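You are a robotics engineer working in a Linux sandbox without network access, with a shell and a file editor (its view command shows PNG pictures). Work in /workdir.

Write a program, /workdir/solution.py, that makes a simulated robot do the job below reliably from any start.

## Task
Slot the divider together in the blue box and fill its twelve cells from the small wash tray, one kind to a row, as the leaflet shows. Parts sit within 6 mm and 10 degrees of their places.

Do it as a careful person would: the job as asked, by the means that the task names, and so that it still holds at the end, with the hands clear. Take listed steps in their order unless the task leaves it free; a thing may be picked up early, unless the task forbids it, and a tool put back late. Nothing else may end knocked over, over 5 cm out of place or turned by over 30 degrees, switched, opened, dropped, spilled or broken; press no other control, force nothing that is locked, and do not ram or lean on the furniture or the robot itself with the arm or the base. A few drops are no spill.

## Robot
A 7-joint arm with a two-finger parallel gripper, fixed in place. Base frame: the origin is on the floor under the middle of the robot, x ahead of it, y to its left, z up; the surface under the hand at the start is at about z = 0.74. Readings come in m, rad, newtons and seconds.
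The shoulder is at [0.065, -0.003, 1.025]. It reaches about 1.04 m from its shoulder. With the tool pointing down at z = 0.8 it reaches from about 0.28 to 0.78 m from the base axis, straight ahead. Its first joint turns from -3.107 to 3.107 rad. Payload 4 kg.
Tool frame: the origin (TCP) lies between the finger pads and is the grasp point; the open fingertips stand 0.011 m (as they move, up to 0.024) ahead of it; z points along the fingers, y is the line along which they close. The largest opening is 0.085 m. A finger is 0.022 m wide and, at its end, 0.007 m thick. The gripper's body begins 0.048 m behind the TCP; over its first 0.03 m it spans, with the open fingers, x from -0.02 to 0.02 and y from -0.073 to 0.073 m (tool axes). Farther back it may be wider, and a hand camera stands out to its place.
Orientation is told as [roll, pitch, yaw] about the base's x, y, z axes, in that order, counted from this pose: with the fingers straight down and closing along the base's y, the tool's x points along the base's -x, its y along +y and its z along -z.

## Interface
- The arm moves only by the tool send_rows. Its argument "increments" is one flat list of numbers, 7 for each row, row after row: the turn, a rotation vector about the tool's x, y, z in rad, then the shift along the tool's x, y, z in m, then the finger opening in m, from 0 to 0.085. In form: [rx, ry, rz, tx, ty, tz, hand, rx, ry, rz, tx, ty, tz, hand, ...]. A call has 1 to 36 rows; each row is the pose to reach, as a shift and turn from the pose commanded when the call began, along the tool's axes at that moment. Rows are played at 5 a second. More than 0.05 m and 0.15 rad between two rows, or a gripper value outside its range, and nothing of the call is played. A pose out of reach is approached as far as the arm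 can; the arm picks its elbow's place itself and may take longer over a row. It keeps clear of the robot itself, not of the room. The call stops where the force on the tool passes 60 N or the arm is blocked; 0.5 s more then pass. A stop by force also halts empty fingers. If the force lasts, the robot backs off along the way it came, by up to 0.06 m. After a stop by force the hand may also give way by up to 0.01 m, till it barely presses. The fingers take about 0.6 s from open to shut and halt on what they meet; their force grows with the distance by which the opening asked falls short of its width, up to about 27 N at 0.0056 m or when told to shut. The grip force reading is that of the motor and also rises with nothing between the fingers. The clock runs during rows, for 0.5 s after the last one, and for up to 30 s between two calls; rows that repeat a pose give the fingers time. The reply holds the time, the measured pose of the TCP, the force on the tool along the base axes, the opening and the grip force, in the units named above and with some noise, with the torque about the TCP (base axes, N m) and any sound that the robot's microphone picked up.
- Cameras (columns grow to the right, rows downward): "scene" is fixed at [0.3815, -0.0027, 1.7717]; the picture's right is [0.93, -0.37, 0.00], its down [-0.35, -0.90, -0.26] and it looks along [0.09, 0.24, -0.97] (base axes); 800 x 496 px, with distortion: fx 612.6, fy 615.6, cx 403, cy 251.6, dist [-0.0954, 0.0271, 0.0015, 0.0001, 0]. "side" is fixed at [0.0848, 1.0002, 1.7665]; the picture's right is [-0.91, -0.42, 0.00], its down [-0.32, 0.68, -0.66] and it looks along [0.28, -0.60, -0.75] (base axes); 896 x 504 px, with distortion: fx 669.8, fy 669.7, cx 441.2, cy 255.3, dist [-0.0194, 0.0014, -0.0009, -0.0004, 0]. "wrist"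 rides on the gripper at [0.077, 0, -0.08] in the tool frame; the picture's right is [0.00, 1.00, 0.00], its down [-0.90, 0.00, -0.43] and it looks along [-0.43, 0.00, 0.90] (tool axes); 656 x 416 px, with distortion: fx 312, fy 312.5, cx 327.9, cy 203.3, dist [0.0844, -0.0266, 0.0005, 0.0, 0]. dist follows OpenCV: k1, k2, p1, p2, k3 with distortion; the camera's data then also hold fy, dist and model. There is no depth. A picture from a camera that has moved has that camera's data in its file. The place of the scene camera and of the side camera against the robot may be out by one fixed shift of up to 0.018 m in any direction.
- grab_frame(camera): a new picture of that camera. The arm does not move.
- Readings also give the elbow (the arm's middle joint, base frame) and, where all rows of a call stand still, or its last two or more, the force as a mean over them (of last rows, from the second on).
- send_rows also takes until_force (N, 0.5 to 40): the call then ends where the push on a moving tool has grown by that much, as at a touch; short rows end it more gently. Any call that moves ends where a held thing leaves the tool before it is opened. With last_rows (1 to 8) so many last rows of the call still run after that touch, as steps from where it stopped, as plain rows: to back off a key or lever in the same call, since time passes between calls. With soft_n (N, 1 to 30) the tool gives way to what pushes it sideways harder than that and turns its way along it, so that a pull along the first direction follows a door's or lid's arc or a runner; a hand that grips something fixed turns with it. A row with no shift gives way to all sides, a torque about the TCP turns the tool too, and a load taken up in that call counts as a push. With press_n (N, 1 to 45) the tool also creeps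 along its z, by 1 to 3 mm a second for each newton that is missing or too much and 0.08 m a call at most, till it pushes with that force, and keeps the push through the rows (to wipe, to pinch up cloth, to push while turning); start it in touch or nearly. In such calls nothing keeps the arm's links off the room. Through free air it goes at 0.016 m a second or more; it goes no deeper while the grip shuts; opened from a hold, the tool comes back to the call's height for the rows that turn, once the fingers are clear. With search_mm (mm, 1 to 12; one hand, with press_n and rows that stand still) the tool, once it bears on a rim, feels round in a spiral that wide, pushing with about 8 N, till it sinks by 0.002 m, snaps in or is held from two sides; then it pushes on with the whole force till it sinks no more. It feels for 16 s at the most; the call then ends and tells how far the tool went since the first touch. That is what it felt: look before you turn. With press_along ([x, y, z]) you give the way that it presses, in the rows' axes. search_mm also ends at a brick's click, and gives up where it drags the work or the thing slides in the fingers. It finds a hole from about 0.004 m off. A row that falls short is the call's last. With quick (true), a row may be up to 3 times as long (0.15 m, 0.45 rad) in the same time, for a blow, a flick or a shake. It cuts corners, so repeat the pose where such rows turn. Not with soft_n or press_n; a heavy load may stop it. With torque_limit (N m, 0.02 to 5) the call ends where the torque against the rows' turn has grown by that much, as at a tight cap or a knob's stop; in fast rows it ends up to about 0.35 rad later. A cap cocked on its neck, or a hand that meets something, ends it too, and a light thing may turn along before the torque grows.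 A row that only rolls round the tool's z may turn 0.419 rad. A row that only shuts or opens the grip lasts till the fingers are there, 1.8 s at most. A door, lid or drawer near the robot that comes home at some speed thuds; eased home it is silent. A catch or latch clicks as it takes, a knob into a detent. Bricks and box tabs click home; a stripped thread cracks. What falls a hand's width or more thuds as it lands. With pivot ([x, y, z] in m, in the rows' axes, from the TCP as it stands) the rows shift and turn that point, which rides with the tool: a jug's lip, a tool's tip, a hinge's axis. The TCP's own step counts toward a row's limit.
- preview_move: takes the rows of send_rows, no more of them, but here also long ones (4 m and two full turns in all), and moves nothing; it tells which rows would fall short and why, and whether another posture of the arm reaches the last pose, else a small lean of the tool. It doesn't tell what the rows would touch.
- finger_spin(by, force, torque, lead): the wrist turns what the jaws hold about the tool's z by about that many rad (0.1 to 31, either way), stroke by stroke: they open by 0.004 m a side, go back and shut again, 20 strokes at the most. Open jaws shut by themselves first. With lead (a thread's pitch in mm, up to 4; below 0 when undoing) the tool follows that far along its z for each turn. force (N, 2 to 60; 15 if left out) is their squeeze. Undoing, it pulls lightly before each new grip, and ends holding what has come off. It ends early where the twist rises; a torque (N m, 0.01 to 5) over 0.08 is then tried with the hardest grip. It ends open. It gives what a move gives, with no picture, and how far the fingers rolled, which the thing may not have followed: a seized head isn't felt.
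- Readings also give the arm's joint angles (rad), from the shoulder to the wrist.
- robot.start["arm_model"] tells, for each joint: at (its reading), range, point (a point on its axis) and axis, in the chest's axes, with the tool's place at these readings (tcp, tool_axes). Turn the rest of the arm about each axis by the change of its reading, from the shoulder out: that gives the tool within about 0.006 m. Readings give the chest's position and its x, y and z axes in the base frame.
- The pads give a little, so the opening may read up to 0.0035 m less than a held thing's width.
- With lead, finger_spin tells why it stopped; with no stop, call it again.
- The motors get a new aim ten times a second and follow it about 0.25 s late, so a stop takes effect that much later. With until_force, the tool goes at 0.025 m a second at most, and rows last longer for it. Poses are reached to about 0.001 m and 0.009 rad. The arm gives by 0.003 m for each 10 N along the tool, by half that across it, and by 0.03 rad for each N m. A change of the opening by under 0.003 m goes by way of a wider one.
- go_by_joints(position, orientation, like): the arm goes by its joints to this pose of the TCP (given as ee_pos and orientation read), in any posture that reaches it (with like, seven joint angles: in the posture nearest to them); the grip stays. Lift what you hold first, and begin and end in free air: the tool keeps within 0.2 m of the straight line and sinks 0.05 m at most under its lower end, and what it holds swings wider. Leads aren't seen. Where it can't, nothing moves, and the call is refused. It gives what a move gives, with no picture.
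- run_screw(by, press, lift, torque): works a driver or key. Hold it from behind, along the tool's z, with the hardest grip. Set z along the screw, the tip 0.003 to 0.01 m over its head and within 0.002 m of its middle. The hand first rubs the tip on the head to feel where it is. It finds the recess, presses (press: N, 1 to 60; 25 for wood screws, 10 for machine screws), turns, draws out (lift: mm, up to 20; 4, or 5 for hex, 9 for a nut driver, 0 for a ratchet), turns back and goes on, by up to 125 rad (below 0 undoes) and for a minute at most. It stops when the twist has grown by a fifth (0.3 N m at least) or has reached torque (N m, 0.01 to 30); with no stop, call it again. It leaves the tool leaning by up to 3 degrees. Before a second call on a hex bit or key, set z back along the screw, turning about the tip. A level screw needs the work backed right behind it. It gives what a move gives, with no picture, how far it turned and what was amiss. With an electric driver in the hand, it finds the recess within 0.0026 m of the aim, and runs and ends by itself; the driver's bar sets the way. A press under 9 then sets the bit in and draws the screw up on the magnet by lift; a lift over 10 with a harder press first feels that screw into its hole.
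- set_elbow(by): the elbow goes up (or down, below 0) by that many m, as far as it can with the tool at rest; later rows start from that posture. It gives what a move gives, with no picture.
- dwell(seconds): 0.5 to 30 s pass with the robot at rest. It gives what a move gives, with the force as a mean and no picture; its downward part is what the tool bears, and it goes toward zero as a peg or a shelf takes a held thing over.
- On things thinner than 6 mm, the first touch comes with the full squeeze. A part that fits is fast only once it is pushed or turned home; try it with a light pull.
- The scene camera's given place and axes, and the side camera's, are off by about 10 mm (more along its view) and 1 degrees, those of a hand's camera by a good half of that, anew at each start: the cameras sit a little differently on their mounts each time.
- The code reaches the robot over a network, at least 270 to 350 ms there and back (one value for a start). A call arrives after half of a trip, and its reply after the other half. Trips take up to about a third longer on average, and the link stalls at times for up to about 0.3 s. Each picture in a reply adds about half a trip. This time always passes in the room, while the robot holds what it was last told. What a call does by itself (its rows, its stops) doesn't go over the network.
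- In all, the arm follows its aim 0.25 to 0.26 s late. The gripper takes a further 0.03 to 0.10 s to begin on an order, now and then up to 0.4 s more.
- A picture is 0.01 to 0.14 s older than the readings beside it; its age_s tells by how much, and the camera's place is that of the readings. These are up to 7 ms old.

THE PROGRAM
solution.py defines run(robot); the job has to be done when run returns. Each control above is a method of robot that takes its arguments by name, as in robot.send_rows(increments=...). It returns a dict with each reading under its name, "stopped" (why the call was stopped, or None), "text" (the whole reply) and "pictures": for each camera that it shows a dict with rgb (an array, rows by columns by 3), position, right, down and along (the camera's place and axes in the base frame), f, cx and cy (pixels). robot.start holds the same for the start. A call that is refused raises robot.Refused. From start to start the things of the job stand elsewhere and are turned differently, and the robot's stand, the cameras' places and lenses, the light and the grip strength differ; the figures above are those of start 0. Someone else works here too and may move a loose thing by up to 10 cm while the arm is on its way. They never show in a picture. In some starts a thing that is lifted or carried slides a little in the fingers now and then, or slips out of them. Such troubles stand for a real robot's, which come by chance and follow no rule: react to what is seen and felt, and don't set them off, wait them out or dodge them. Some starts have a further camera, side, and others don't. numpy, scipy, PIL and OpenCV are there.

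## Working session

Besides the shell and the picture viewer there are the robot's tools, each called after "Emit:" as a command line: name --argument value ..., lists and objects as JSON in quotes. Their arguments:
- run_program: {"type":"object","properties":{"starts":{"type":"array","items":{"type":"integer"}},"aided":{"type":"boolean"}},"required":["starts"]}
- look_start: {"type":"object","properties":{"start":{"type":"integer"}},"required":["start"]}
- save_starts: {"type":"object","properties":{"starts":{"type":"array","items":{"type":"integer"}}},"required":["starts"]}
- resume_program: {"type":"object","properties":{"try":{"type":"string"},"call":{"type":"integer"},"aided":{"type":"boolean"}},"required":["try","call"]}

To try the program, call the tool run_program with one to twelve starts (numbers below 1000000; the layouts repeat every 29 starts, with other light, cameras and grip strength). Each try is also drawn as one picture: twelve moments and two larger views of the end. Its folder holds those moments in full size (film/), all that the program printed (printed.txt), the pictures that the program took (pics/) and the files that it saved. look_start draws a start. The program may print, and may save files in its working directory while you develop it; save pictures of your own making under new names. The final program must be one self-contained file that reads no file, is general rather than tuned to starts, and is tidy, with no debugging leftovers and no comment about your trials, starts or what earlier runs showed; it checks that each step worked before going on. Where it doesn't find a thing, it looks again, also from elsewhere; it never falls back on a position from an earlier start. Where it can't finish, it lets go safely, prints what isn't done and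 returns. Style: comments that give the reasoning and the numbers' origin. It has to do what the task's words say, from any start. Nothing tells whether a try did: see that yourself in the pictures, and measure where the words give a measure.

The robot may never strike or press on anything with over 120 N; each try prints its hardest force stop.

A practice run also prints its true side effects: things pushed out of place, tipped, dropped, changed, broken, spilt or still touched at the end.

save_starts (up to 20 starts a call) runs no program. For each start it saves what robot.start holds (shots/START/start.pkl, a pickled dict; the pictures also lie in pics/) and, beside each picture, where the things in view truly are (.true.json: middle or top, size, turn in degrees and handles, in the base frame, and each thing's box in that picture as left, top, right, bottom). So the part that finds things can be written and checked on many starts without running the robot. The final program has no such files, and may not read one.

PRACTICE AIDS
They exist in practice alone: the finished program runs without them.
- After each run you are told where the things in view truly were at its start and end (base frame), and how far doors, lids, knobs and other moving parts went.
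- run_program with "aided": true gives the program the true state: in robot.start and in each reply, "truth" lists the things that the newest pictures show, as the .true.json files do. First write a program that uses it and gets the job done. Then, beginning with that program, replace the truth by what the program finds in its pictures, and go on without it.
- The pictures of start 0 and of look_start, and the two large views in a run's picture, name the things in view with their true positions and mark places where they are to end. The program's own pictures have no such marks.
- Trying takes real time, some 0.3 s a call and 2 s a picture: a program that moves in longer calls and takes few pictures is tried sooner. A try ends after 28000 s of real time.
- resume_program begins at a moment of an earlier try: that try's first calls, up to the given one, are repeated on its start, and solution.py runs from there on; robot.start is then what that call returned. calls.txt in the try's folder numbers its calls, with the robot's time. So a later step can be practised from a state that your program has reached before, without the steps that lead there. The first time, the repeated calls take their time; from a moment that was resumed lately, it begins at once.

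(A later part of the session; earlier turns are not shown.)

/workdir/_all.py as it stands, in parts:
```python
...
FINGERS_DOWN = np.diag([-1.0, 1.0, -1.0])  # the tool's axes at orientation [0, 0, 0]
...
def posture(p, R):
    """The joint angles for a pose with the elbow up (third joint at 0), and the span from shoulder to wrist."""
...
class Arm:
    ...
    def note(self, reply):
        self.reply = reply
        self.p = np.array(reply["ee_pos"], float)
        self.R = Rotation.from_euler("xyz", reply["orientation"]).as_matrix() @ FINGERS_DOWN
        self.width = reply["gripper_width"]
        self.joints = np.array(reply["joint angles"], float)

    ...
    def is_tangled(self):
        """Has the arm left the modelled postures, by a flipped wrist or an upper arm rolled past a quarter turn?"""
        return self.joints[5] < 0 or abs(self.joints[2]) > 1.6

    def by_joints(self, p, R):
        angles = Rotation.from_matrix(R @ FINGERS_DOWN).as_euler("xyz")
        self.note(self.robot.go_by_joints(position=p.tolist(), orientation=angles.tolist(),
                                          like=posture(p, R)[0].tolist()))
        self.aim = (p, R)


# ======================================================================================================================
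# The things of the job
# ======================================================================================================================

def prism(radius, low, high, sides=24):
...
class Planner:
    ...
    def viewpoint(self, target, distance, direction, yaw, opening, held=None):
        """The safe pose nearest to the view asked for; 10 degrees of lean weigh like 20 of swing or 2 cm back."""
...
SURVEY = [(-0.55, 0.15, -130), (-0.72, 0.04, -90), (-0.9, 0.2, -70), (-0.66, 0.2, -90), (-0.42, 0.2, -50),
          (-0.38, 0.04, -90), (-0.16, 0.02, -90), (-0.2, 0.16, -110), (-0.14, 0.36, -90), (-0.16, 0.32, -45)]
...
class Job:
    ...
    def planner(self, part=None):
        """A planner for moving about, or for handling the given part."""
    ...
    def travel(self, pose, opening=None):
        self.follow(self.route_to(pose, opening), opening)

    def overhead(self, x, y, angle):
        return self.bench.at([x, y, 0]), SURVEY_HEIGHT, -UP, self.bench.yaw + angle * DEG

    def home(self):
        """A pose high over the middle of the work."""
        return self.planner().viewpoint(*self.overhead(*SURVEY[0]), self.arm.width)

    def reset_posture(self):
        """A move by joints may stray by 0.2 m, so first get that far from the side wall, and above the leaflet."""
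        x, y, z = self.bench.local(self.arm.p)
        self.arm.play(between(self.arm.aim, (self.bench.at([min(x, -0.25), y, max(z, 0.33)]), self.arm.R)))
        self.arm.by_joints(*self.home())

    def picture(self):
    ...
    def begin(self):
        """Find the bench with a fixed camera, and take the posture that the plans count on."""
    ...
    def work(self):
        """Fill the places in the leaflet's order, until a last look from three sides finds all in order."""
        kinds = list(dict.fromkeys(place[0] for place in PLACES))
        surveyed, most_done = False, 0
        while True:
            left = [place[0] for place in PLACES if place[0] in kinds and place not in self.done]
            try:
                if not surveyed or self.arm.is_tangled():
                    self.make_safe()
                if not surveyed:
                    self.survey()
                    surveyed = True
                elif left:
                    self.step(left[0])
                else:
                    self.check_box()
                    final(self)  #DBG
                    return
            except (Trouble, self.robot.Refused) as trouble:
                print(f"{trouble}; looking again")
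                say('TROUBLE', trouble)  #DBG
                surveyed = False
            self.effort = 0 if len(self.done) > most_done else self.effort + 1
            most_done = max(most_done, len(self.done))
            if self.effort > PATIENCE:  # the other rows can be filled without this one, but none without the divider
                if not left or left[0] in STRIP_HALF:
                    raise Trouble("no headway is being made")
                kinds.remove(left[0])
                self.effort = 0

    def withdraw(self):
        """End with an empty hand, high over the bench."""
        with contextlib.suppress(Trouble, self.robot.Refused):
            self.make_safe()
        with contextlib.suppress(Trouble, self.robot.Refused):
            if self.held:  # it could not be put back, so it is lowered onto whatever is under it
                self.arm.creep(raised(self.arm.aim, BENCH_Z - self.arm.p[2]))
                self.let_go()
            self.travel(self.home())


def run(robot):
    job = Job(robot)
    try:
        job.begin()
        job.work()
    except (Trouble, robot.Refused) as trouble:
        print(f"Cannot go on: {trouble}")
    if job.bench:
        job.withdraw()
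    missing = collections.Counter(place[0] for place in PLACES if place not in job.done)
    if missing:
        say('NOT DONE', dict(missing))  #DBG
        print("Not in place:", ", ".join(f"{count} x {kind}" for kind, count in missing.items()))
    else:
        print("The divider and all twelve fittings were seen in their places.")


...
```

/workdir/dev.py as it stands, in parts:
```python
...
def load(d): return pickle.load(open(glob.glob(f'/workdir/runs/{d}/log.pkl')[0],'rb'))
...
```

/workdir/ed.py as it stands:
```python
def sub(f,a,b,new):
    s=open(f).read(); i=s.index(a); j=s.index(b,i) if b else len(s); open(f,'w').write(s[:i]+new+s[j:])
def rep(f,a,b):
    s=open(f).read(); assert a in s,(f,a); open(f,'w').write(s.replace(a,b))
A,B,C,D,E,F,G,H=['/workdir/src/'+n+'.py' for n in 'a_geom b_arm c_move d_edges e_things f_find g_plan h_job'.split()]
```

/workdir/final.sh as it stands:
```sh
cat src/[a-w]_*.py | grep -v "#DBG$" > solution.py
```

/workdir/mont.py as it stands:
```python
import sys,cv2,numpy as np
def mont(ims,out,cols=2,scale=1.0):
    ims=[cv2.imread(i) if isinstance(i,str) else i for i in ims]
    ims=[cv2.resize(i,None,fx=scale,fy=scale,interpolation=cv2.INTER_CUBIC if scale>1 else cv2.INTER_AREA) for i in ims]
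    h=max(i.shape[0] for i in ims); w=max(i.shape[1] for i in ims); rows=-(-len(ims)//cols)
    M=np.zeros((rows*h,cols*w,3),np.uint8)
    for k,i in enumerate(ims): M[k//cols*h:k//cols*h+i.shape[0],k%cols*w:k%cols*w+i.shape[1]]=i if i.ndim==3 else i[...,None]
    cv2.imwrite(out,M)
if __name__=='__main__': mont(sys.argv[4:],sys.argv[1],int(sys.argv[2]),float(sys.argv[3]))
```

View /workdir/v/ends.png

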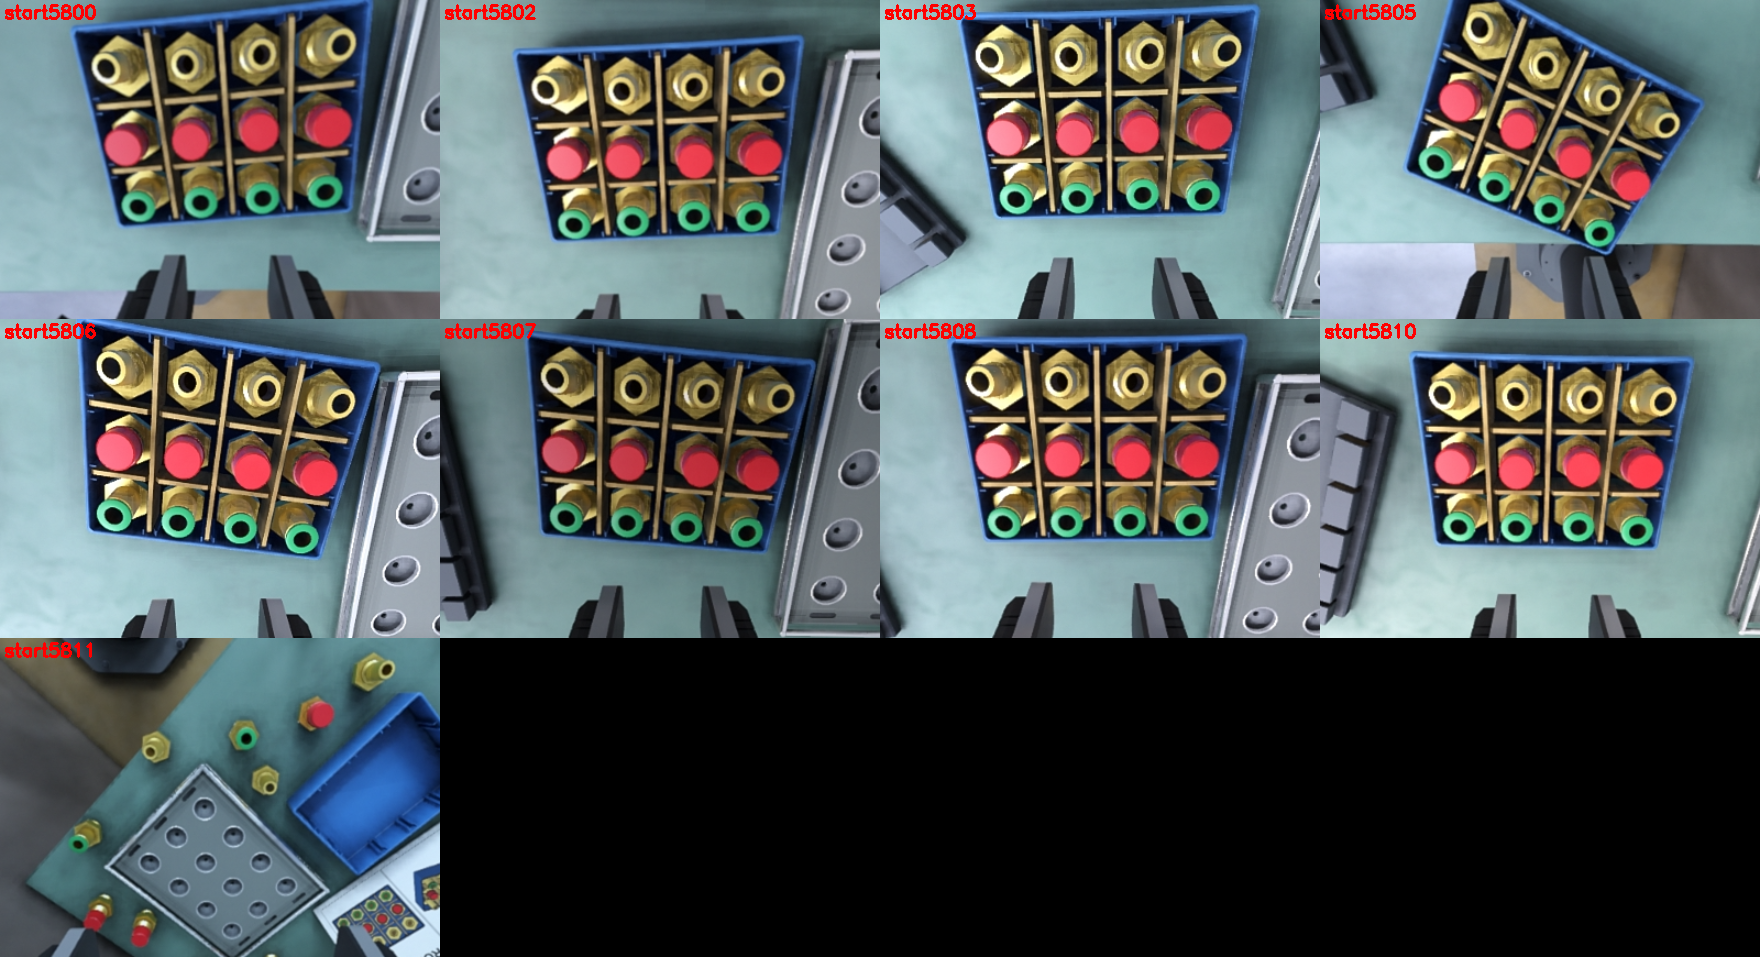

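Emit:
run_program --starts '[5811]'

```text
start 5811: the program ran to its end; ended at 27 s after 10 calls; force stops 0; side effects: none; picture: runs/042_start5811/film.png
truly, at the start (base frame, m): blue divider box middle [0.382, 0.438, 0.763], turned -43.0 degrees; long divider strip middle [0.177, 0.643, 0.771], turned -18.0 degrees; long divider strip middle [0.165, 0.607, 0.771], turned -18.0 degrees; short divider strip middle [0.153, 0.571, 0.771], turned -18.0 degrees; short divider strip middle [0.141, 0.535, 0.771], turned -18.0 degrees; short divider strip middle [0.129, 0.499, 0.771], turned -18.0 degrees; brass hose tail middle [0.185, 0.339, 0.77], turned 103.0 degrees; brass hose tail middle [0.331, 0.173, 0.77], turned 79.0 degrees; brass hose tail middle [0.369, 0.303, 0.77], turned -32.0 degrees; brass hose tail middle [0.258, 0.406, 0.77], turned -87.0 degrees; red capped nipple middle [0.297, 0.352, 0.769], turned 25.0 degrees; red capped nipple middle [0.552, 0.077, 0.769], turned -31.0 degrees; red capped nipple middle [0.667, 0.332, 0.769], turned 15.0 degrees; red capped nipple middle [0.579, 0.136, 0.769], turned -52.0 degrees; green collared coupling middle [0.679, 0.214, 0.768], turned -76.0 degrees; green collared coupling middle [0.318, 0.275, 0.768], turned 60.0 degrees
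truly, at the end (base frame, m): blue divider box middle [0.382, 0.438, 0.763], turned -43.0 degrees; long divider strip middle [0.177, 0.643, 0.771], turned -18.0 degrees; long divider strip middle [0.165, 0.607, 0.771], turned -18.0 degrees; short divider strip middle [0.153, 0.571, 0.771], turned -18.0 degrees; short divider strip middle [0.141, 0.535, 0.771], turned -18.0 degrees; short divider strip middle [0.129, 0.499, 0.771], turned -18.0 degrees; brass hose tail middle [0.185, 0.339, 0.77], turned 103.0 degrees; brass hose tail middle [0.331, 0.173, 0.77], turned 79.0 degrees; brass hose tail middle [0.369, 0.303, 0.77], turned -32.0 degrees; brass hose tail middle [0.258, 0.406, 0.77], turned -87.0 degrees; red capped nipple middle [0.297, 0.352, 0.769], turned 25.0 degrees; red capped nipple middle [0.552, 0.077, 0.769], turned -31.0 degrees; red capped nipple middle [0.667, 0.332, 0.769], turned 15.0 degrees; red capped nipple middle [0.579, 0.136, 0.769], turned -52.0 degrees; green collared coupling middle [0.679, 0.214, 0.768], turned -76.0 degrees; green collared coupling middle [0.318, 0.275, 0.768], turned 60.0 degrees
local [-0.293  0.104  0.354] [ 0.445  0.185 -0.286  1.508  0.052  1.457  2.409]
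(-0.55, 0.15, -130) [0.175 0.443 1.055] [-0.565  0.118  0.315] [ 1.595  0.239  0.     1.654  0.465  1.14  -1.418]
  refused it found no way there; nothing moved
(-0.55, 0.15, -130) [0.175 0.443 1.055] [-0.565  0.118  0.315] [ 1.595  0.239  0.     1.654  0.465  1.14  -1.418]
  refused it found no way there; nothing moved
(-0.72, 0.04, -90) [0.019 0.464 1.055] [-0.69   0.022  0.315] [ 1.588  0.097  0.     1.831 -0.149  0.787  0.329]
  ok [ 1.491  0.098 -0.105  1.831 -0.133  0.782  0.319]
(-0.9, 0.2, -70) [0.008 0.705 1.055] [-0.868  0.185  0.315] [ 1.582  0.685  0.     0.939 -0.162  1.1    0.383]
  ok [ 1.569  0.689 -0.024  0.93  -0.14   1.108  0.367]
(-0.66, 0.2, -90) [0.141 0.544 1.055] [-0.66   0.165  0.315] [ 1.6    0.357  0.     1.488  0.377  1.013 -0.968]
  ok [ 1.58   0.356 -0.021  1.487  0.38   1.014 -0.97 ]
(-0.42, 0.2, -50) [0.333 0.364 1.055] [-0.397  0.173  0.315] [ 0.725  0.129  0.     1.793 -0.381  0.923  0.947]
  ok [ 0.693  0.129 -0.033  1.794 -0.375  0.918  0.948]
(-0.55, 0.15, -130) [0.175 0.443 1.055] [-0.565  0.118  0.315] [ 1.595  0.239  0.     1.654  0.465  1.14  -1.418]
  refused it found no way there; nothing moved
```

```bash
cd /workdir && cat > /tmp/e.py <<'E'
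from ed import *
rep(C,'''    def by_joints(self, p, R):
        angles = Rotation.from_matrix(R @ FINGERS_DOWN).as_euler("xyz")
        self.note(self.robot.go_by_joints(position=p.tolist(), orientation=angles.tolist(),
                                          like=posture(p, R)[0].tolist()))
        self.aim = (p, R)
''','''    def by_joints(self, p, R):
        """Reach the pose in the modelled posture. False if the robot finds no way there."""
        angles = Rotation.from_matrix(R @ FINGERS_DOWN).as_euler("xyz")
        try:
            self.note(self.robot.go_by_joints(position=p.tolist(), orientation=angles.tolist(),
                                              like=posture(p, R)[0].tolist()))
        except self.robot.Refused:
            return False
        self.aim = (p, R)
        return True
''')
rep(H,'''    def home(self):
        """A pose high over the middle of the work."""
        return self.planner().viewpoint(*self.overhead(*SURVEY[0]), self.arm.width)
''','''    def homes(self):
        """Poses high over the work and well away from the side wall."""
        return (self.planner().viewpoint(*self.overhead(*spot), self.arm.width) for spot in SURVEY if spot[0] < -0.3)
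''')
rep(H,'''        self.arm.by_joints(*self.home())
''','''        if not any(self.arm.by_joints(*pose) for pose in self.homes()):
            self.travel(next(self.homes()))  # rows raise the elbow too, and the next attempt starts from elsewhere
''')
rep(H,"self.travel(self.home())","self.travel(next(self.homes()))")
rep(H,'''            try:
                if not surveyed or self.arm.is_tangled():''','''            try:
                if not self.bench:
                    self.begin()
                if not surveyed or self.arm.is_tangled():''')
rep(H,'''        job.begin()
        job.work()
    except (Trouble, robot.Refused) as trouble:''','''        job.work()
    except Trouble as trouble:''')
E
./py /tmp/e.py; grep -n "home" src/[a-w]_*.py; sh final.sh; ./py lint.py | grep -v " top$"; grep -ln "find_bench" t*.py | tail -5
```

```text
src/h_job.py:76:    def homes(self):
src/h_job.py:84:        if not any(self.arm.by_joints(*pose) for pose in self.homes()):
src/h_job.py:85:            self.travel(next(self.homes()))  # rows raise the elbow too, and the next attempt starts from elsewhere
src/h_job.py:586:            self.travel(next(self.homes()))
unused ['run', '_']
self attrs undefined {'mean'}
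long [] words ['starts']
t23.py
t4.py
t54.py
t76.py
t78.py
```

Emit:
save_starts --starts '[7001,7002,7003,7004,7005,7006,7007,7008,7009,7010,7011,7012,7013,7014,7015,7016,7017,7018,7019,7020]'

```text
shots/7001: start.pkl, pics/000_scene.true.json, pics/000_wrist.true.json, pics/000_side.true.json
shots/7002: start.pkl, pics/000_scene.true.json, pics/000_wrist.true.json, pics/000_side.true.json
shots/7003: start.pkl, pics/000_scene.true.json, pics/000_wrist.true.json, pics/000_side.true.json
shots/7004: start.pkl, pics/000_scene.true.json, pics/000_wrist.true.json, pics/000_side.true.json
shots/7005: start.pkl, pics/000_scene.true.json, pics/000_wrist.true.json, pics/000_side.true.json
shots/7006: start.pkl, pics/000_scene.true.json, pics/000_wrist.true.json, pics/000_side.true.json
shots/7007: start.pkl, pics/000_scene.true.json, pics/000_wrist.true.json, pics/000_side.true.json
shots/7008: start.pkl, pics/000_scene.true.json, pics/000_wrist.true.json, pics/000_side.true.json
shots/7009: start.pkl, pics/000_scene.true.json, pics/000_wrist.true.json, pics/000_side.true.json
shots/7010: start.pkl, pics/000_scene.true.json, pics/000_wrist.true.json, pics/000_side.true.json
shots/7011: start.pkl, pics/000_scene.true.json, pics/000_wrist.true.json, pics/000_side.true.json
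shots/7012: start.pkl, pics/000_scene.true.json, pics/000_wrist.true.json, pics/000_side.true.json
shots/7013: start.pkl, pics/000_scene.true.json, pics/000_wrist.true.json, pics/000_side.true.json
shots/7014: start.pkl, pics/000_scene.true.json, pics/000_wrist.true.json, pics/000_side.true.json
shots/7015: start.pkl, pics/000_scene.true.json, pics/000_wrist.true.json, pics/000_side.true.json
shots/7016: start.pkl, pics/000_scene.true.json, pics/000_wrist.true.json, pics/000_side.true.json
shots/7017: start.pkl, pics/000_scene.true.json, pics/000_wrist.true.json, pics/000_side.true.json
shots/7018: start.pkl, pics/000_scene.true.json, pics/000_wrist.true.json, pics/000_side.true.json
shots/7019: start.pkl, pics/000_scene.true.json, pics/000_wrist.true.json, pics/000_side.true.json
shots/7020: start.pkl, pics/000_scene.true.json, pics/000_wrist.true.json, pics/000_side.true.json
```

Emit:
save_starts --starts '[7021,7022,7023,7024,7025,7026,7027,7028,7029,7030,7031,7032,7033,7034,7035,7036,7037,7038,7039,7040]'

```text
shots/7021: start.pkl, pics/000_scene.true.json, pics/000_wrist.true.json, pics/000_side.true.json
shots/7022: start.pkl, pics/000_scene.true.json, pics/000_wrist.true.json, pics/000_side.true.json
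shots/7023: start.pkl, pics/000_scene.true.json, pics/000_wrist.true.json, pics/000_side.true.json
shots/7024: start.pkl, pics/000_scene.true.json, pics/000_wrist.true.json, pics/000_side.true.json
shots/7025: start.pkl, pics/000_scene.true.json, pics/000_wrist.true.json, pics/000_side.true.json
shots/7026: start.pkl, pics/000_scene.true.json, pics/000_wrist.true.json, pics/000_side.true.json
shots/7027: start.pkl, pics/000_scene.true.json, pics/000_wrist.true.json, pics/000_side.true.json
shots/7028: start.pkl, pics/000_scene.true.json, pics/000_wrist.true.json, pics/000_side.true.json
shots/7029: start.pkl, pics/000_scene.true.json, pics/000_wrist.true.json, pics/000_side.true.json
shots/7030: start.pkl, pics/000_scene.true.json, pics/000_wrist.true.json, pics/000_side.true.json
shots/7031: start.pkl, pics/000_scene.true.json, pics/000_wrist.true.json, pics/000_side.true.json
shots/7032: start.pkl, pics/000_scene.true.json, pics/000_wrist.true.json, pics/000_side.true.json
shots/7033: start.pkl, pics/000_scene.true.json, pics/000_wrist.true.json, pics/000_side.true.json
shots/7034: start.pkl, pics/000_scene.true.json, pics/000_wrist.true.json, pics/000_side.true.json
shots/7035: start.pkl, pics/000_scene.true.json, pics/000_wrist.true.json, pics/000_side.true.json
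shots/7036: start.pkl, pics/000_scene.true.json, pics/000_wrist.true.json, pics/000_side.true.json
shots/7037: start.pkl, pics/000_scene.true.json, pics/000_wrist.true.json, pics/000_side.true.json
shots/7038: start.pkl, pics/000_scene.true.json, pics/000_wrist.true.json, pics/000_side.true.json
shots/7039: start.pkl, pics/000_scene.true.json, pics/000_wrist.true.json, pics/000_side.true.json
shots/7040: start.pkl, pics/000_scene.true.json, pics/000_wrist.true.json, pics/000_side.true.json
```

Emit:
save_starts --starts '[7041,7042,7043,7044,7045,7046,7047,7048,7049,7050,7051,7052,7053,7054,7055,7056,7057,7058,7059,7060]'

```text
shots/7041: start.pkl, pics/000_scene.true.json, pics/000_wrist.true.json, pics/000_side.true.json
shots/7042: start.pkl, pics/000_scene.true.json, pics/000_wrist.true.json, pics/000_side.true.json
shots/7043: start.pkl, pics/000_scene.true.json, pics/000_wrist.true.json, pics/000_side.true.json
shots/7044: start.pkl, pics/000_scene.true.json, pics/000_wrist.true.json, pics/000_side.true.json
shots/7045: start.pkl, pics/000_scene.true.json, pics/000_wrist.true.json, pics/000_side.true.json
shots/7046: start.pkl, pics/000_scene.true.json, pics/000_wrist.true.json, pics/000_side.true.json
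shots/7047: start.pkl, pics/000_scene.true.json, pics/000_wrist.true.json, pics/000_side.true.json
shots/7048: start.pkl, pics/000_scene.true.json, pics/000_wrist.true.json, pics/000_side.true.json
shots/7049: start.pkl, pics/000_scene.true.json, pics/000_wrist.true.json, pics/000_side.true.json
shots/7050: start.pkl, pics/000_scene.true.json, pics/000_wrist.true.json, pics/000_side.true.json
shots/7051: start.pkl, pics/000_scene.true.json, pics/000_wrist.true.json, pics/000_side.true.json
shots/7052: start.pkl, pics/000_scene.true.json, pics/000_wrist.true.json, pics/000_side.true.json
shots/7053: start.pkl, pics/000_scene.true.json, pics/000_wrist.true.json, pics/000_side.true.json
shots/7054: start.pkl, pics/000_scene.true.json, pics/000_wrist.true.json, pics/000_side.true.json
shots/7055: start.pkl, pics/000_scene.true.json, pics/000_wrist.true.json, pics/000_side.true.json
shots/7056: start.pkl, pics/000_scene.true.json, pics/000_wrist.true.json, pics/000_side.true.json
shots/7057: start.pkl, pics/000_scene.true.json, pics/000_wrist.true.json, pics/000_side.true.json
shots/7058: start.pkl, pics/000_scene.true.json, pics/000_wrist.true.json, pics/000_side.true.json
shots/7059: start.pkl, pics/000_scene.true.json, pics/000_wrist.true.json, pics/000_side.true.json
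shots/7060: start.pkl, pics/000_scene.true.json, pics/000_wrist.true.json, pics/000_side.true.json
```

Emit:
save_starts --starts '[900061,900062,900063,900064,900065,900066,900067,900068,900069,900070,900071,900072,900073,900074,900075,900076,900077,900078,900079,900080]'

```text
shots/900061: start.pkl, pics/000_scene.true.json, pics/000_wrist.true.json, pics/000_side.true.json
shots/900062: start.pkl, pics/000_scene.true.json, pics/000_wrist.true.json, pics/000_side.true.json
shots/900063: start.pkl, pics/000_scene.true.json, pics/000_wrist.true.json, pics/000_side.true.json
shots/900064: start.pkl, pics/000_scene.true.json, pics/000_wrist.true.json, pics/000_side.true.json
shots/900065: start.pkl, pics/000_scene.true.json, pics/000_wrist.true.json, pics/000_side.true.json
shots/900066: start.pkl, pics/000_scene.true.json, pics/000_wrist.true.json, pics/000_side.true.json
shots/900067: start.pkl, pics/000_scene.true.json, pics/000_wrist.true.json, pics/000_side.true.json
shots/900068: start.pkl, pics/000_scene.true.json, pics/000_wrist.true.json, pics/000_side.true.json
shots/900069: start.pkl, pics/000_scene.true.json, pics/000_wrist.true.json, pics/000_side.true.json
shots/900070: start.pkl, pics/000_scene.true.json, pics/000_wrist.true.json, pics/000_side.true.json
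shots/900071: start.pkl, pics/000_scene.true.json, pics/000_wrist.true.json, pics/000_side.true.json
shots/900072: start.pkl, pics/000_scene.true.json, pics/000_wrist.true.json, pics/000_side.true.json
shots/900073: start.pkl, pics/000_scene.true.json, pics/000_wrist.true.json, pics/000_side.true.json
shots/900074: start.pkl, pics/000_scene.true.json, pics/000_wrist.true.json, pics/000_side.true.json
shots/900075: start.pkl, pics/000_scene.true.json, pics/000_wrist.true.json, pics/000_side.true.json
shots/900076: start.pkl, pics/000_scene.true.json, pics/000_wrist.true.json, pics/000_side.true.json
shots/900077: start.pkl, pics/000_scene.true.json, pics/000_wrist.true.json, pics/000_side.true.json
shots/900078: start.pkl, pics/000_scene.true.json, pics/000_wrist.true.json, pics/000_side.true.json
shots/900079: start.pkl, pics/000_scene.true.json, pics/000_wrist.true.json, pics/000_side.true.json
shots/900080: start.pkl, pics/000_scene.true.json, pics/000_wrist.true.json, pics/000_side.true.json
```

Emit:
save_starts --starts '[500081,500082,500083,500084,500085,500086,500087,500088,500089,500090,500091,500092,500093,500094,500095,500096,500097,500098,500099,500100]'

```text
shots/500081: start.pkl, pics/000_scene.true.json, pics/000_wrist.true.json, pics/000_side.true.json
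shots/500082: start.pkl, pics/000_scene.true.json, pics/000_wrist.true.json, pics/000_side.true.json
shots/500083: start.pkl, pics/000_scene.true.json, pics/000_wrist.true.json, pics/000_side.true.json
shots/500084: start.pkl, pics/000_scene.true.json, pics/000_wrist.true.json, pics/000_side.true.json
shots/500085: start.pkl, pics/000_scene.true.json, pics/000_wrist.true.json, pics/000_side.true.json
shots/500086: start.pkl, pics/000_scene.true.json, pics/000_wrist.true.json, pics/000_side.true.json
shots/500087: start.pkl, pics/000_scene.true.json, pics/000_wrist.true.json, pics/000_side.true.json
shots/500088: start.pkl, pics/000_scene.true.json, pics/000_wrist.true.json, pics/000_side.true.json
shots/500089: start.pkl, pics/000_scene.true.json, pics/000_wrist.true.json, pics/000_side.true.json
shots/500090: start.pkl, pics/000_scene.true.json, pics/000_wrist.true.json, pics/000_side.true.json
shots/500091: start.pkl, pics/000_scene.true.json, pics/000_wrist.true.json, pics/000_side.true.json
shots/500092: start.pkl, pics/000_scene.true.json, pics/000_wrist.true.json, pics/000_side.true.json
shots/500093: start.pkl, pics/000_scene.true.json, pics/000_wrist.true.json, pics/000_side.true.json
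shots/500094: start.pkl, pics/000_scene.true.json, pics/000_wrist.true.json, pics/000_side.true.json
shots/500095: start.pkl, pics/000_scene.true.json, pics/000_wrist.true.json, pics/000_side.true.json
shots/500096: start.pkl, pics/000_scene.true.json, pics/000_wrist.true.json, pics/000_side.true.json
shots/500097: start.pkl, pics/000_scene.true.json, pics/000_wrist.true.json, pics/000_side.true.json
shots/500098: start.pkl, pics/000_scene.true.json, pics/000_wrist.true.json, pics/000_side.true.json
shots/500099: start.pkl, pics/000_scene.true.json, pics/000_wrist.true.json, pics/000_side.true.json
shots/500100: start.pkl, pics/000_scene.true.json, pics/000_wrist.true.json, pics/000_side.true.json
```

```bash
cd /workdir && cat > /tmp/e.py <<'E'
from ed import *
rep(H,"# rows raise the elbow too, and the next attempt starts from elsewhere","# by rows, then; an arm that is still tangled tries again from there")
E
./py /tmp/e.py; sh final.sh; ./py lint.py | grep -v " top$"; for f in t54.py t76.py t78.py; do echo "== $f"; head -c 2500 $f; done; grep -l "true.json" t*.py
```

```text
unused ['_', 'run']
self attrs undefined {'mean'}
long [] words []
== t54.py
from dev import *
for k in range(29):
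    s=pickle.load(open(f'shots/{k}/start.pkl','rb')); c,y,_=find_bench([View(s['pictures']['scene'])]); bench=Thing('bench',c,about_z(y))
    T=json.load(open(glob.glob(f'shots/{k}/pics/*scene.true.json')[0])); T=T if isinstance(T,list) else T['things']
    P=[from_truth(t) for t in T if t['name'] in NAMES]
    print(k,round(max(posture(*hand_for(top_grips(p)[0],p))[1] for p in P if 'strip' in p.kind),3),end='; ')
D=load('022_start19'); j=job_at(D,17); j.bumps=[]
for part in j.parts:
    t=time.time(); r=j.plan(part,[p for p in PLACES if p[0]==part.kind and p not in j.done]); print(part.kind,bool(r),round(time.time()-t,1),end='; ')
== t76.py
from dev import *
import resource
from PIL import Image
def mem(t):
    print(f'{t:20s} now {cur:.0f} MB peak {resource.getrusage(0).ru_maxrss/1024:.0f} MB  {time.process_time():.1f}s')
def pic(f):
    j=json.load(open(f[:-4]+'.json')); j['rgb']=np.array(Image.open(f).convert('RGB')); return j
d='runs/037_start2022'
mem('import')
F=sorted(glob.glob(f'{d}/pics/*_wrist.png'))
j=Job.__new__(Job); j.done=set(); j.box=None; j.fix=np.zeros(6); j.parts=[]; j.held=None; j.bumps=[]
j.bench=find_bench(View(pic(sorted(glob.glob(f'{d}/pics/*_scene.png'))[0]))); mem('bench')
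V=[HandView(pic(f),np.zeros(6),MOUNT,0.01) for f in F[1:14]]; mem('views')
j.map_room(V[:10]); mem('room')
any(map(j.note_box,reversed(V[:10]))); j.set_camera_right(V); j.map_room(V[:10]); mem('cal')
j.take_stock(V); mem('stock'); print(j.fix*1e3)
P=list(j.parts)
del V; mem('freed')
V=[HandView(pic(f),j.fix,MOUNT,0.01) for f in F[-13:]]; mem('views')
j.parts=[]; j.done=set(PLACES[:2]); j.take_stock(V); mem('stock')
print(len(F),[f[-13:-10] for f in F[-20:]])
for A in (P,j.parts): print([(p.kind,p.p*1e3,round(p.yaw/DEG,1)) for p in A if p.is_strip])
pickle.dump((j.fix,[(p.kind,p.p,p.R) for p in P],(j.box.kind,j.box.p,j.box.R)),open('v/2022.pkl','wb'))
== t78.py
from dev import *
from PIL import Image
from multiprocessing import Pool
import io,contextlib,resource
def pic(f):
    j=json.load(open(f[:-4]+'.json')); j['rgb']=np.array(Image.open(f).convert('RGB')); return j
def first(d):
    F=sorted(glob.glob(f'{d}/pics/*_wrist.png'))
    j=Job.__new__(Job); j.done=set(); j.box=None; j.fix=np.zeros(6); j.parts=[]; j.held=None; j.bumps=[]
    j.bench=find_bench(View(pic(sorted(glob.glob(f'{d}/pics/*_scene.png'))[0])))
    V=[HandView(pic(f),np.zeros(6),MOUNT,0.01) for f in F[1:14]]
    j.map_room(V[:10])
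    any(map(j.note_box,reversed(V[:10]))); j.set_camera_right(V); j.map_room(V[:10])
    j.take_stock(V); return j,V
def one(d):
    o=io.StringIO(); t=time.process_time()
    with contextlib.redirect_stdout(o):
        try:
            j,V=first(d)
            print('   strips',np.array([p.dbg for p in j.parts if p.is_strip]).T.round(2).tolist(),'fittings min',np.min([p.dbg for p in j.parts if not p.is_strip],0),f'{time.process_time()-t:.1f}s peak {resource.getrusage(0).ru_maxrss/1024:.0f}')
        except Trouble as e: print('TROUBLE',e)
    return d+' '+o.getvalue()
if __name__=='__main__':
    with Pool(2) as p:
        for r in p.imap(one,sorted(sum([glob.glob('runs/'+a) for a in sys.argv[1:]],[]))): print(r,end='')
t22.py
t54.py
```

```bash
cd /workdir && sed -n 200,472p src/h_job.py
```

```text
    def note_box(self, view):
        """Find the box in a view. Both its long sides look alike: the far one is made its back, and stays so."""
        spot = spot_box(view, self.box)
        if spot is None:
            return False
        like = self.box.yaw if self.done else bearing(spot) - np.pi / 2
        box = Thing("box", [*spot[:2], BENCH_Z], about_z(like + wrap(spot[2] - like, np.pi)))
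        self.box = refine(box, [view], freedom(0.005, 0, 0.05), (12, 6, 3))
        return True

    def track_box(self, R):
        """Measure the box, and a held part, from close by. The box is light, and others may move it too.

        With the hand turned as it will be when it goes in, the errors of arm and camera largely cancel.
        """
        for _ in range(3):
            for view in self.look_at(self.box.at(BOX_HEIGHT * UP), 0.23, R):
                if self.held:
                    self.measure_hold(view)
                self.screen([view], self.box)
                box = refine(self.box, [view], freedom(0.003, 0, 0.02), (7, 4, 3))
                say('   box', self.box.local(box.p) * 1e3, wrap(box.yaw - self.box.yaw) / DEG, agreement(box, [view]), against(self, box))  #DBG
                if agreement(box, [view]) > 0.75:  # a box that slid along two of its sides still fits by half
                    self.box = box
                    return view
            self.find_box_again()
        raise Trouble("the box cannot be made out")

    def find_box_again(self):
        for swing in (-90, -130, -50):
            R = tool_axes(self.bench.yaw + swing * DEG, [0, 0.25, 0])
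            if any(map(self.note_box, self.look_at(self.box.middle, SURVEY_HEIGHT, R))):
                return
        raise Trouble("the box is not where it was")

    def box_views(self):
        return [self.track_box(tool_axes(self.bench.yaw + swing * DEG)) for swing in (-160, -90, -20)]

    def is_seated(self, place, views):
        """Do the views show the right part in this place? Shade and brass neighbours take away many of its edges."""
        goal = seat(self.box, place)
        self.screen(views, place)
        if goal.is_strip:  # its slots leave a strip next to no play
            part = sharpen(goal, views, freedom(0.0005, 0, 0.005), (3,))
        else:
            part = sharpen(goal, views, freedom(0.002, 0, 0.02), (6, 4, 3))
        say('   seated?', place, goal.local(part.p) * 1e3, wrap(part.yaw - goal.yaw) / DEG, agreement(part, views), against(self, part))  #DBG
        return agreement(part, views) > 0.35 and sits_at(part, goal)

    def review(self, views):
        """Strike off the places that are not rightly filled; true if there are none. Fittings hide the strips."""
        filling = any(place[0] in PROFILES for place in self.done)
        in_sight = [place for place in self.done if (place[0] in PROFILES) == filling]
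        amiss = {place for place in in_sight if not self.is_seated(place, views)}
        self.done -= amiss
        return not amiss

    def check_box(self):
        if not self.review(self.box_views()):
            raise Trouble("a part does not sit as it should")

    # ---- Taking a part -----------------------------------------------------------------------------------------------

    def inspect(self, part):
        """Measure a part that leans or lies from close by and from three sides: its height is unknown too."""
        views = self.look_round(part.middle, [0.19] * 3)
        self.screen(views, part)
        explain(views, self.known_parts(part))
        fit = sharpen(part, views, freedom(0.003, 0.003, 0.05, 0.05), (10, 6, 3))
        if agreement(fit, views) < 0.7:  # it may have rolled or tipped since it was last seen
            other = fit_fallen([part] + any_way_up([part.kind], part.middle), views)
            fit = other if agreement(other, views) > agreement(fit, views) + 0.08 else fit
        fit = at_rest(by_notches(fit, views) if fit.is_strip else fit)
        say('   inspect', fit.p, fit.lean / DEG, agreement(fit, views), overlap(fit, views)[1], against(self, fit))  #DBG
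        if agreement(fit, views) < 0.4:
            raise Trouble(f"a {part.kind} is not where it was")
        part.p, part.R = fit.p, fit.R

    def locate(self, part, views):
        """A last look before the grip: the part may have been moved while the arm was on its way."""
        self.screen(views, part)
        explain(views, self.known_parts(part))
        if part.is_strip:
            fit = fit_standing([Thing(kind, part.p, part.R) for kind in STRIP_HALF], views)
        else:
            fit = refine(part, views, freedom(0.003, 0, 0.01), (10, 5, 3))
            fit = turn_to_hex(fit, views, 10) if part.lean < 5 * DEG else fit
        say('   above', part.local(fit.p) * 1e3, wrap(fit.yaw - part.yaw) / DEG, agreement(fit, views), overlap(fit, views)[1], against(self, fit))  #DBG
        if fit.kind != part.kind or not is_there(fit, views, 0.42):
            raise Trouble(f"a {part.kind} is not where it was")
        part.p, part.R = fit.p, fit.R

    def reach_for(self, part, held, opening):
        """Bring the open fingers down around the part. Returns the pose that was aimed at."""
        arm, above = self.arm, backed_off(held.closing(part)[0], lift_for(part))
        if part.is_strip and part.lean < 3 * DEG:  # from straight above a strip is a mere line, so look from its sides
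            views = [view for roll in (-14, 14)
                     for view in self.look_at(part.middle, 0.26, turn(roll * DEG * part.R[:, 0]) @ above[1])]
            self.locate(part, views or [self.picture()])
        self.travel(above, opening)
        if not part.is_strip:
            self.locate(part, [self.picture()])
        pose, _ = held.closing(part)
        arm.move(between(arm.aim, backed_off(pose, 0.04), 0.02))
        arrived = arm.settle(pose) or arm.settle(pose)  # a graze stops the hand once, an obstacle twice
        if not arrived and np.linalg.norm(arm.p - pose[0]) > 0.004:
            tips = [arm.p + arm.R @ [0, side * (opening / 2 + 0.005), tip_ahead(opening)] for side in (-1, 1)]
            self.bumps += [Solid(tip, arm.R, [0.008, 0.002, 0.001]) for tip in tips]
            arm.creep(backed_off(pose, 0.04), 12)
            raise Trouble(f"the fingers met something beside a {part.kind}")
        return pose

    def pick(self, part, held, opening):
        """Grip the part, check by the opening that it is held, and lift it clear."""
        arm, pose = self.arm, self.reach_for(part, held, opening)
        if held.sweep:  # the hand's rows run one behind the fingers', which start later
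            poses, gaps = zip(*(held.closing(part, share) for share in np.repeat(np.linspace(0, 1, 8), 2)))
            arm.play([pose, *poses[:-1]], gaps)
            pose = arm.aim
        elif held.width == STRIP_HEIGHT:  # a flat strip is only 3 mm high: feel for what it lies on
            arm.rest(held.width + 0.006)
            arm.creep(raised(pose, -0.003), 2, 0.001)
        arm.rest(0.0)
        if not 0.4 * held.width < arm.width < held.width + 0.003:
            arm.rest(opening)
            arm.creep(backed_off(pose, 0.04), 12)
            raise Trouble(f"the fingers missed a {part.kind}")
        self.parts.remove(part)
        self.bumps = []
        held.p += [1, 0, 1] * ((pose[0] - arm.p) @ arm.R)  # the hand's miss stays in the grip, but for along the jaws
        self.held, self.source = held, held.carried(arm.p, arm.R)
        arm.creep(backed_off(arm.aim, 0.025), 12)  # slowly until it is out of its slot or pocket
        self.check_hold()
        self.follow(arm.way_up(lift_for(held.carried(*arm.aim))))

    def check_hold(self):
        """The pads give a little, but by more than half a part's width only when it is gone."""
        if self.held and self.arm.width < 0.4 * self.held.width:
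            kind, self.held = self.held.kind, None
            raise Trouble(f"a {kind} slipped from the fingers")

    def measure_hold(self, view):
        """See how a strip sits in the fingers, as it has 1 mm of play in the box, and mask the held part."""
        part = self.held.carried(*view.tool)
        if part.is_strip:
            along, across = part.R[:, 0], view.tool[1][:, 1]
            part = refine(part, [view], np.c_[[0.001 * along, 0.0003 * across], np.zeros((2, 3))], (7, 3))
        was = self.held.carried(*view.tool); say('   hold', (part.middle - was.middle) @ view.tool[1] * 1e3, agreement(part, [view]), against(self, was), against(self, part))  #DBG
        self.held.p = part.seen_from(*view.tool).p
        view.clear *= 1 - view.silhouette([part], 3)

    # ---- Placing a part ----------------------------------------------------------------------------------------------

    def lower(self, goal, entry):
        """Lower the held part by touch from `entry` over the goal. Returns (landed, the way off what stopped it)."""
        arm, pose = self.arm, hand_for(self.held, goal)
        self.travel(raised(pose, lift_for(goal)))
        free_force, free_moment = arm.rest()
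        arm.settle(raised(pose, entry))
        for _ in range(5):
            self.check_hold()
            if arm.creep(raised(pose, -0.007), 3, 0.002):  # there was nothing under it
                return False, np.zeros(3)
            self.check_hold()
            if arm.p[2] - pose[0][2] < 0.002:
                return True, np.zeros(3)
            force, moment = arm.rest(sink=0.0015)  # after a mere graze the push is gone; on an edge it grows
            say('   lean', (arm.p - pose[0]) @ goal.R * 1e3, (force - free_force) @ goal.R, (moment - free_moment) @ goal.R)  #DBG
            force, moment = force - free_force, moment - free_moment
            # At about 0.1 N m a part begins to turn in the pads, which at a strip's end takes little more than 1 N.
            if force[2] > (0.7 if np.linalg.norm(moment) > 0.07 else 1.5):
                break
        # The moment about the part's middle tells on which side it bears.
        middle = self.held.carried(arm.p, arm.R).middle - arm.p
        bears_at = np.cross(UP, moment - np.cross(middle, force))
        # A part that slid down in the fingers lands early; the lowest edge that could stop it is 19 mm up.
        return arm.p[2] - pose[0][2] < (0.012 if goal.lean < FALLEN else 0.007), -unit(bears_at + 1e-9)

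    def let_go(self):
        arm = self.arm
        part, self.held = self.held.carried(arm.p, arm.R), None
        arm.rest(arm.width + RELEASE)
        arm.creep(raised(arm.aim, 0.02), 12)
        arm.rise(lift_for(part) - 0.02)

    def set_down(self, goal):
        landed, _ = self.lower(goal, 0.02)
        if not landed and goal is not self.source:
            self.bumps += goal.solids()
            raise Trouble(f"a {goal.kind} cannot be set down there")
        self.let_go()
        self.parts.append(goal)

    def put_in(self, places):
        """Put the held part into the handiest of these places, and return that. Nothing is forced.

        A part that comes down on an edge is lifted, aimed anew and moved off that edge by a share of its play.
        """
        nudge = np.zeros(3)
        for _ in range(7):
            choices = {goal: place for place in places for goal in turned_copies(seat(self.box, place))}
            cost, choice = self.planner().best_goal(self.held, list(choices))
            if cost == np.inf:
                raise Trouble("the hand has no room at the box")
            before = self.box
            self.track_box(hand_for(self.held, choice)[1])
            if np.abs(self.box.corners() - before.corners()).max() > 0.008:  # moved too far for the choice to hold
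                continue
            goal = choice.seen_from(before.p, before.R).carried(self.box.p + nudge, self.box.R)
            # A strip meets the rim 40 mm over its seat, a fitting's hexagon meets the divider 24 mm over it.
            landed, away = self.lower(goal, 0.044 if goal.is_strip else 0.03)
            if landed:
                self.let_go()
                return choices[choice]
            say('   BLOCKED', away @ self.box.R)  #DBG
            part = self.held.carried(self.arm.p, self.arm.R)
            over_rim = part.p[2] - BENCH_Z - BOX_HEIGHT
            if over_rim > 0.012:
                raise Trouble("something is in the way in the box")
            if over_rim < -0.012 and part.is_strip:  # it is in its slots but askew, which only a new grip can mend
                raise Trouble(f"a {part.kind} wedges in the box")
            nudge += (0.0009 if goal.is_strip else 0.0015) * away
            self.arm.rise(lift_for(part))
        raise Trouble(f"a {self.held.kind} does not go in")

    def confirm(self, place):
        """Look at the part just placed, and in doubt at the whole box from three sides."""
        self.done.add(place)
        if not self.is_seated(place, [self.track_box(tool_axes(yaw_and_tilt(self.arm.R)[0]))]):
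            self.check_box()

    # ---- Choosing the next step --------------------------------------------------------------------------------------

    def plan(self, part, places):
        """The next move for a part, as (hold, opening, where to set it down), or None if it cannot be gripped.

        Best is straight into one of the places, with no setting down. Next is to stand it on bare bench, where it
        can be gripped anew. Last is to lay it somewhere from where it can be raised.
        """
        planner, lying = self.planner(part), part.lean > FALLEN
        # The tips stay above the rack's combs (16 mm up a strip) and the box's rim (40 mm up a fitting).
        depths = (0.017, 0.026) if part.is_strip else (0.043, 0.049)
        choices = [top_grips(part, lowest) for lowest in depths if part.lean < 50 * DEG]
        if part.is_strip and part.lean > 60 * DEG and part.p[2] > BENCH_Z + 0.04:
            choices.append(scoop_grips(part))
        seats = [goal for place in places for goal in turned_copies(seat(self.box, place))]
        for holds in choices if part.is_strip or not lying else ():
            plan = planner.transfer(part, holds, seats)
            if plan:
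                return *plan[:2], None

        if lying and not part.is_strip:
            choices.append(lying_grips(part, (10, 25, 38, 46, 54, 62, 70)))
        stands = planner.stands(part)
        costs = [3 * np.linalg.norm(goal.p - self.box.p) + 10 * goal.lean for goal in stands]
        for holds in choices:
            plan = planner.transfer(part, holds, stands, costs)
            if plan:
                return plan
        if not lying:
            return None

        beds = planner.rim_beds(part, self.box) if part.is_strip and places else planner.bench_beds(part)
        if part.is_strip:
            choices = [flat_grips(part)]
        else:
            steep = lying_grips(part, range(60, 150, 10)) + lying_grips(part, range(90, 150, 10), by_foot=True)
            choices = [steep, end_grips(part)]
        # The longer there is no headway, the more chance has a say, so that no useless move is repeated.
        costs = np.add(list(beds.values()), self.random.uniform(0, self.effort, len(beds)))
        plans = (planner.transfer(part, holds, list(beds), costs) for holds in choices)
        return next(filter(None, plans), None)
```

```bash
cd /workdir && cat dev.py | head -60; sed -n 1,60p src/g_plan.py | head -5; grep -n "class Planner" -A25 src/g_plan.py; python - <<'E'
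import json
T=json.load(open('shots/7001/pics/000_side.true.json')); print(str(T)[:600]); T=T if isinstance(T,list) else T['things']; print({t['name'] for t in T})
E
```

```text
import glob,pickle,sys,time,json
from mont import mont
_src=''.join(open(f).read() for f in sorted(glob.glob('/workdir/src/[a-w]_*.py'))+['/workdir/src/x_debug.py'])
open('/workdir/_all.py','w').write(_src)
exec(compile(_src,'/workdir/_all.py','exec'))
np.set_printoptions(precision=2,suppress=True,linewidth=200)
MOUNT=np.array([.07695,0,-.08075])
def load(d): return pickle.load(open(glob.glob(f'/workdir/runs/{d}/log.pkl')[0],'rb'))
def view_of(r,fix=None): return HandView(list(r['pictures'].values())[0],r.get('fix',np.zeros(6)) if fix is None else fix,MOUNT,r['reading']['gripper_width'])
def views(D,tag,fix=None): return [view_of(r,fix) for r in D['log'] if r['tag'].startswith(tag)]
def canvas(v,s=1): return cv2.resize(v.rgb[...,::-1],None,fx=s,fy=s,interpolation=cv2.INTER_CUBIC)
def dots(im,px,s=1,c=(0,0,255),r=0):
    for x,y in (np.reshape(px,(-1,2))+.5)*s-.5: cv2.circle(im,(int(round(x)),int(round(y))),r,c,-1)
    return im
NAMES={'blue divider box':'box','long divider strip':'long strip','short divider strip':'short strip','brass hose tail':'hose tail','red capped nipple':'red nipple','green collared coupling':'green coupling'}
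def from_truth(t): return Thing(NAMES[t['name']],[*t['centre'][:2],t['foot_top_z'][0]],about_z(t['yaw']*DEG))
def crop(v,things,s=3,half=60,centre=None,label=''):
    im=canvas(v,s)
    for t in things:
        for _,px,_,_ in outline(v,t): dots(im,px,s,(255,0,255),1 if s>2 else 0)
    if half:
        c=(v.project(things[0].at([0,0,.028]) if centre is None else centre)*s).astype(int)
        im=cv2.getRectSubPix(im,(int(2*half*s),)*2,(float(c[0]),float(c[1])))
    cv2.putText(im,label,(3,14),0,.45,(0,0,255),1); return im
def scene(d):
    S=pickle.load(open('/workdir/store.pkl','rb'))[d]; D=load(d)
    return D,views(D,'survey',S['fix']),Thing('bench',*S['bench']),[Thing('board',*b) for b in S['boards']],Thing('box',*S['box'])
def versus(p,T):
    c=p.at([0,0,.019 if 'strip' in p.kind else PROFILES[p.kind][-1][2]/2]); t=min(T,key=lambda t:np.linalg.norm(t['centre']-c))
    if np.linalg.norm(t['centre']-c)>.025: return None,f'{p.kind:15s} unlisted at {c.round(3)} lean {p.lean/DEG:.0f}'
    e=(c-t['centre'])*1e3; dy=wrap(p.yaw-t['yaw']*DEG,np.pi if 'strip' in p.kind else np.pi/3)/DEG
    return np.r_[e,dy,NAMES[t['name']]!=p.kind],f"{p.kind:15s} {'' if NAMES[t['name']]==p.kind else 'WRONG'} {e} yaw {dy:.1f} lean {p.lean/DEG:.0f}/{t['tilt']}"
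class FakeArm: pass
def job_at(D,k):
    r=D['log'][k]; j=Job.__new__(Job); T=lambda t: t and Thing(*t)
    j.bench,j.box,j.held,j.boards,j.parts,j.done,j.fix=T(r['bench']),T(r['box']),T(r['held']),[T(b) for b in r['boards']],[T(p) for p in r['parts']],set(r['done']),r['fix']
    j.arm=Arm.__new__(Arm); j.arm.note(r['reading']); j.arm.aim=(j.arm.p,j.arm.R); j.clutter=None
    S=[i for i in range(k+1) if D['log'][i]['tag'] in('survey','box')][-13:]
    j.V=[view_of(D['log'][i],j.fix) for i in S]
    if j.parts or j.done: j.clutter=Clutter(j.bench,j.V,[j.box,*j.known_parts()])
    return j


# ======================================================================================================================
# Grips
# ======================================================================================================================
141:class Planner:
142-    """Chooses grips, resting places, viewpoints and paths among a set of obstacles. An endless cost means no."""
143-
144-    def __init__(self, bench, solids, clutter):
145-        self.bench, self.solids, self.clutter = bench, solids, clutter
146-        self.everything = solids + ([clutter.bulk] if clutter else [])
147-        self.strains = {}
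148-
149-    def strain(self, pose, width, opening, lift):
150-        """weigh, remembered: many pairs of grip and goal come to the same pose of the hand."""
151-        key = (width, opening, *np.round(pose[0], 4), *np.round(pose[1].ravel(), 3))
152-        if key not in self.strains:
153-            self.strains[key] = self.weigh(pose, width, opening, lift)
154-        return self.strains[key]
155-
156-    def weigh(self, pose, width, opening, lift):
157-        """The cost of coming down by `lift` to a pose and working the fingers there between two openings."""
158-        above = backed_off(pose, lift)
159-        if not (reachable(*pose) and reachable(*above) and reachable(*raised(pose, lift))):
160-            return np.inf
161-        # Parts are known to 1 mm; walls and leaflet, which are what the body comes near, to 4 mm.
162-        body = min(body_gap(self.everything, *pose), body_gap(self.solids, *above))
163-        fingers = finger_gap(self.solids, *pose, opening) if body > 0.004 else 0
164-        if fingers < 0.001:
165-            return np.inf
166-        _, roll, down = pose[1][2]
{'time_s': 0.0, 'things': [{'name': 'blue divider box', 'centre': [0.566, 0.414, 0.763], 'size': [0.171, 0.129, 0.046], 'yaw': -40.0, 'tilt': 0, 'foot_top_z': [0.74, 0.786], 'box': [321, 202, 454, 307]}, {'name': 'long divider strip', 'centre': [0.369, 0.555, 0.771], 'size': [0.163, 0.003, 0.038], 'yaw': -68.0, 'tilt': 0, 'foot_top_z': [0.752, 0.79], 'box': [206, 313, 330, 360]}, {'name': 'long divider strip', 'centre': [0.334, 0.541, 0.771], 'size': [0.163, 0.003, 0.038], 'yaw': -68.0, 'tilt': 0, 'foot_top_z': [0.752, 0.79], 'box': [208, 333, 335, 381]}, {'name': 'short divider strip', 'centr
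{'red capped nipple', 'green collared coupling', 'blue divider box', 'short divider strip', 'long divider strip', 'brass hose tail'}
```

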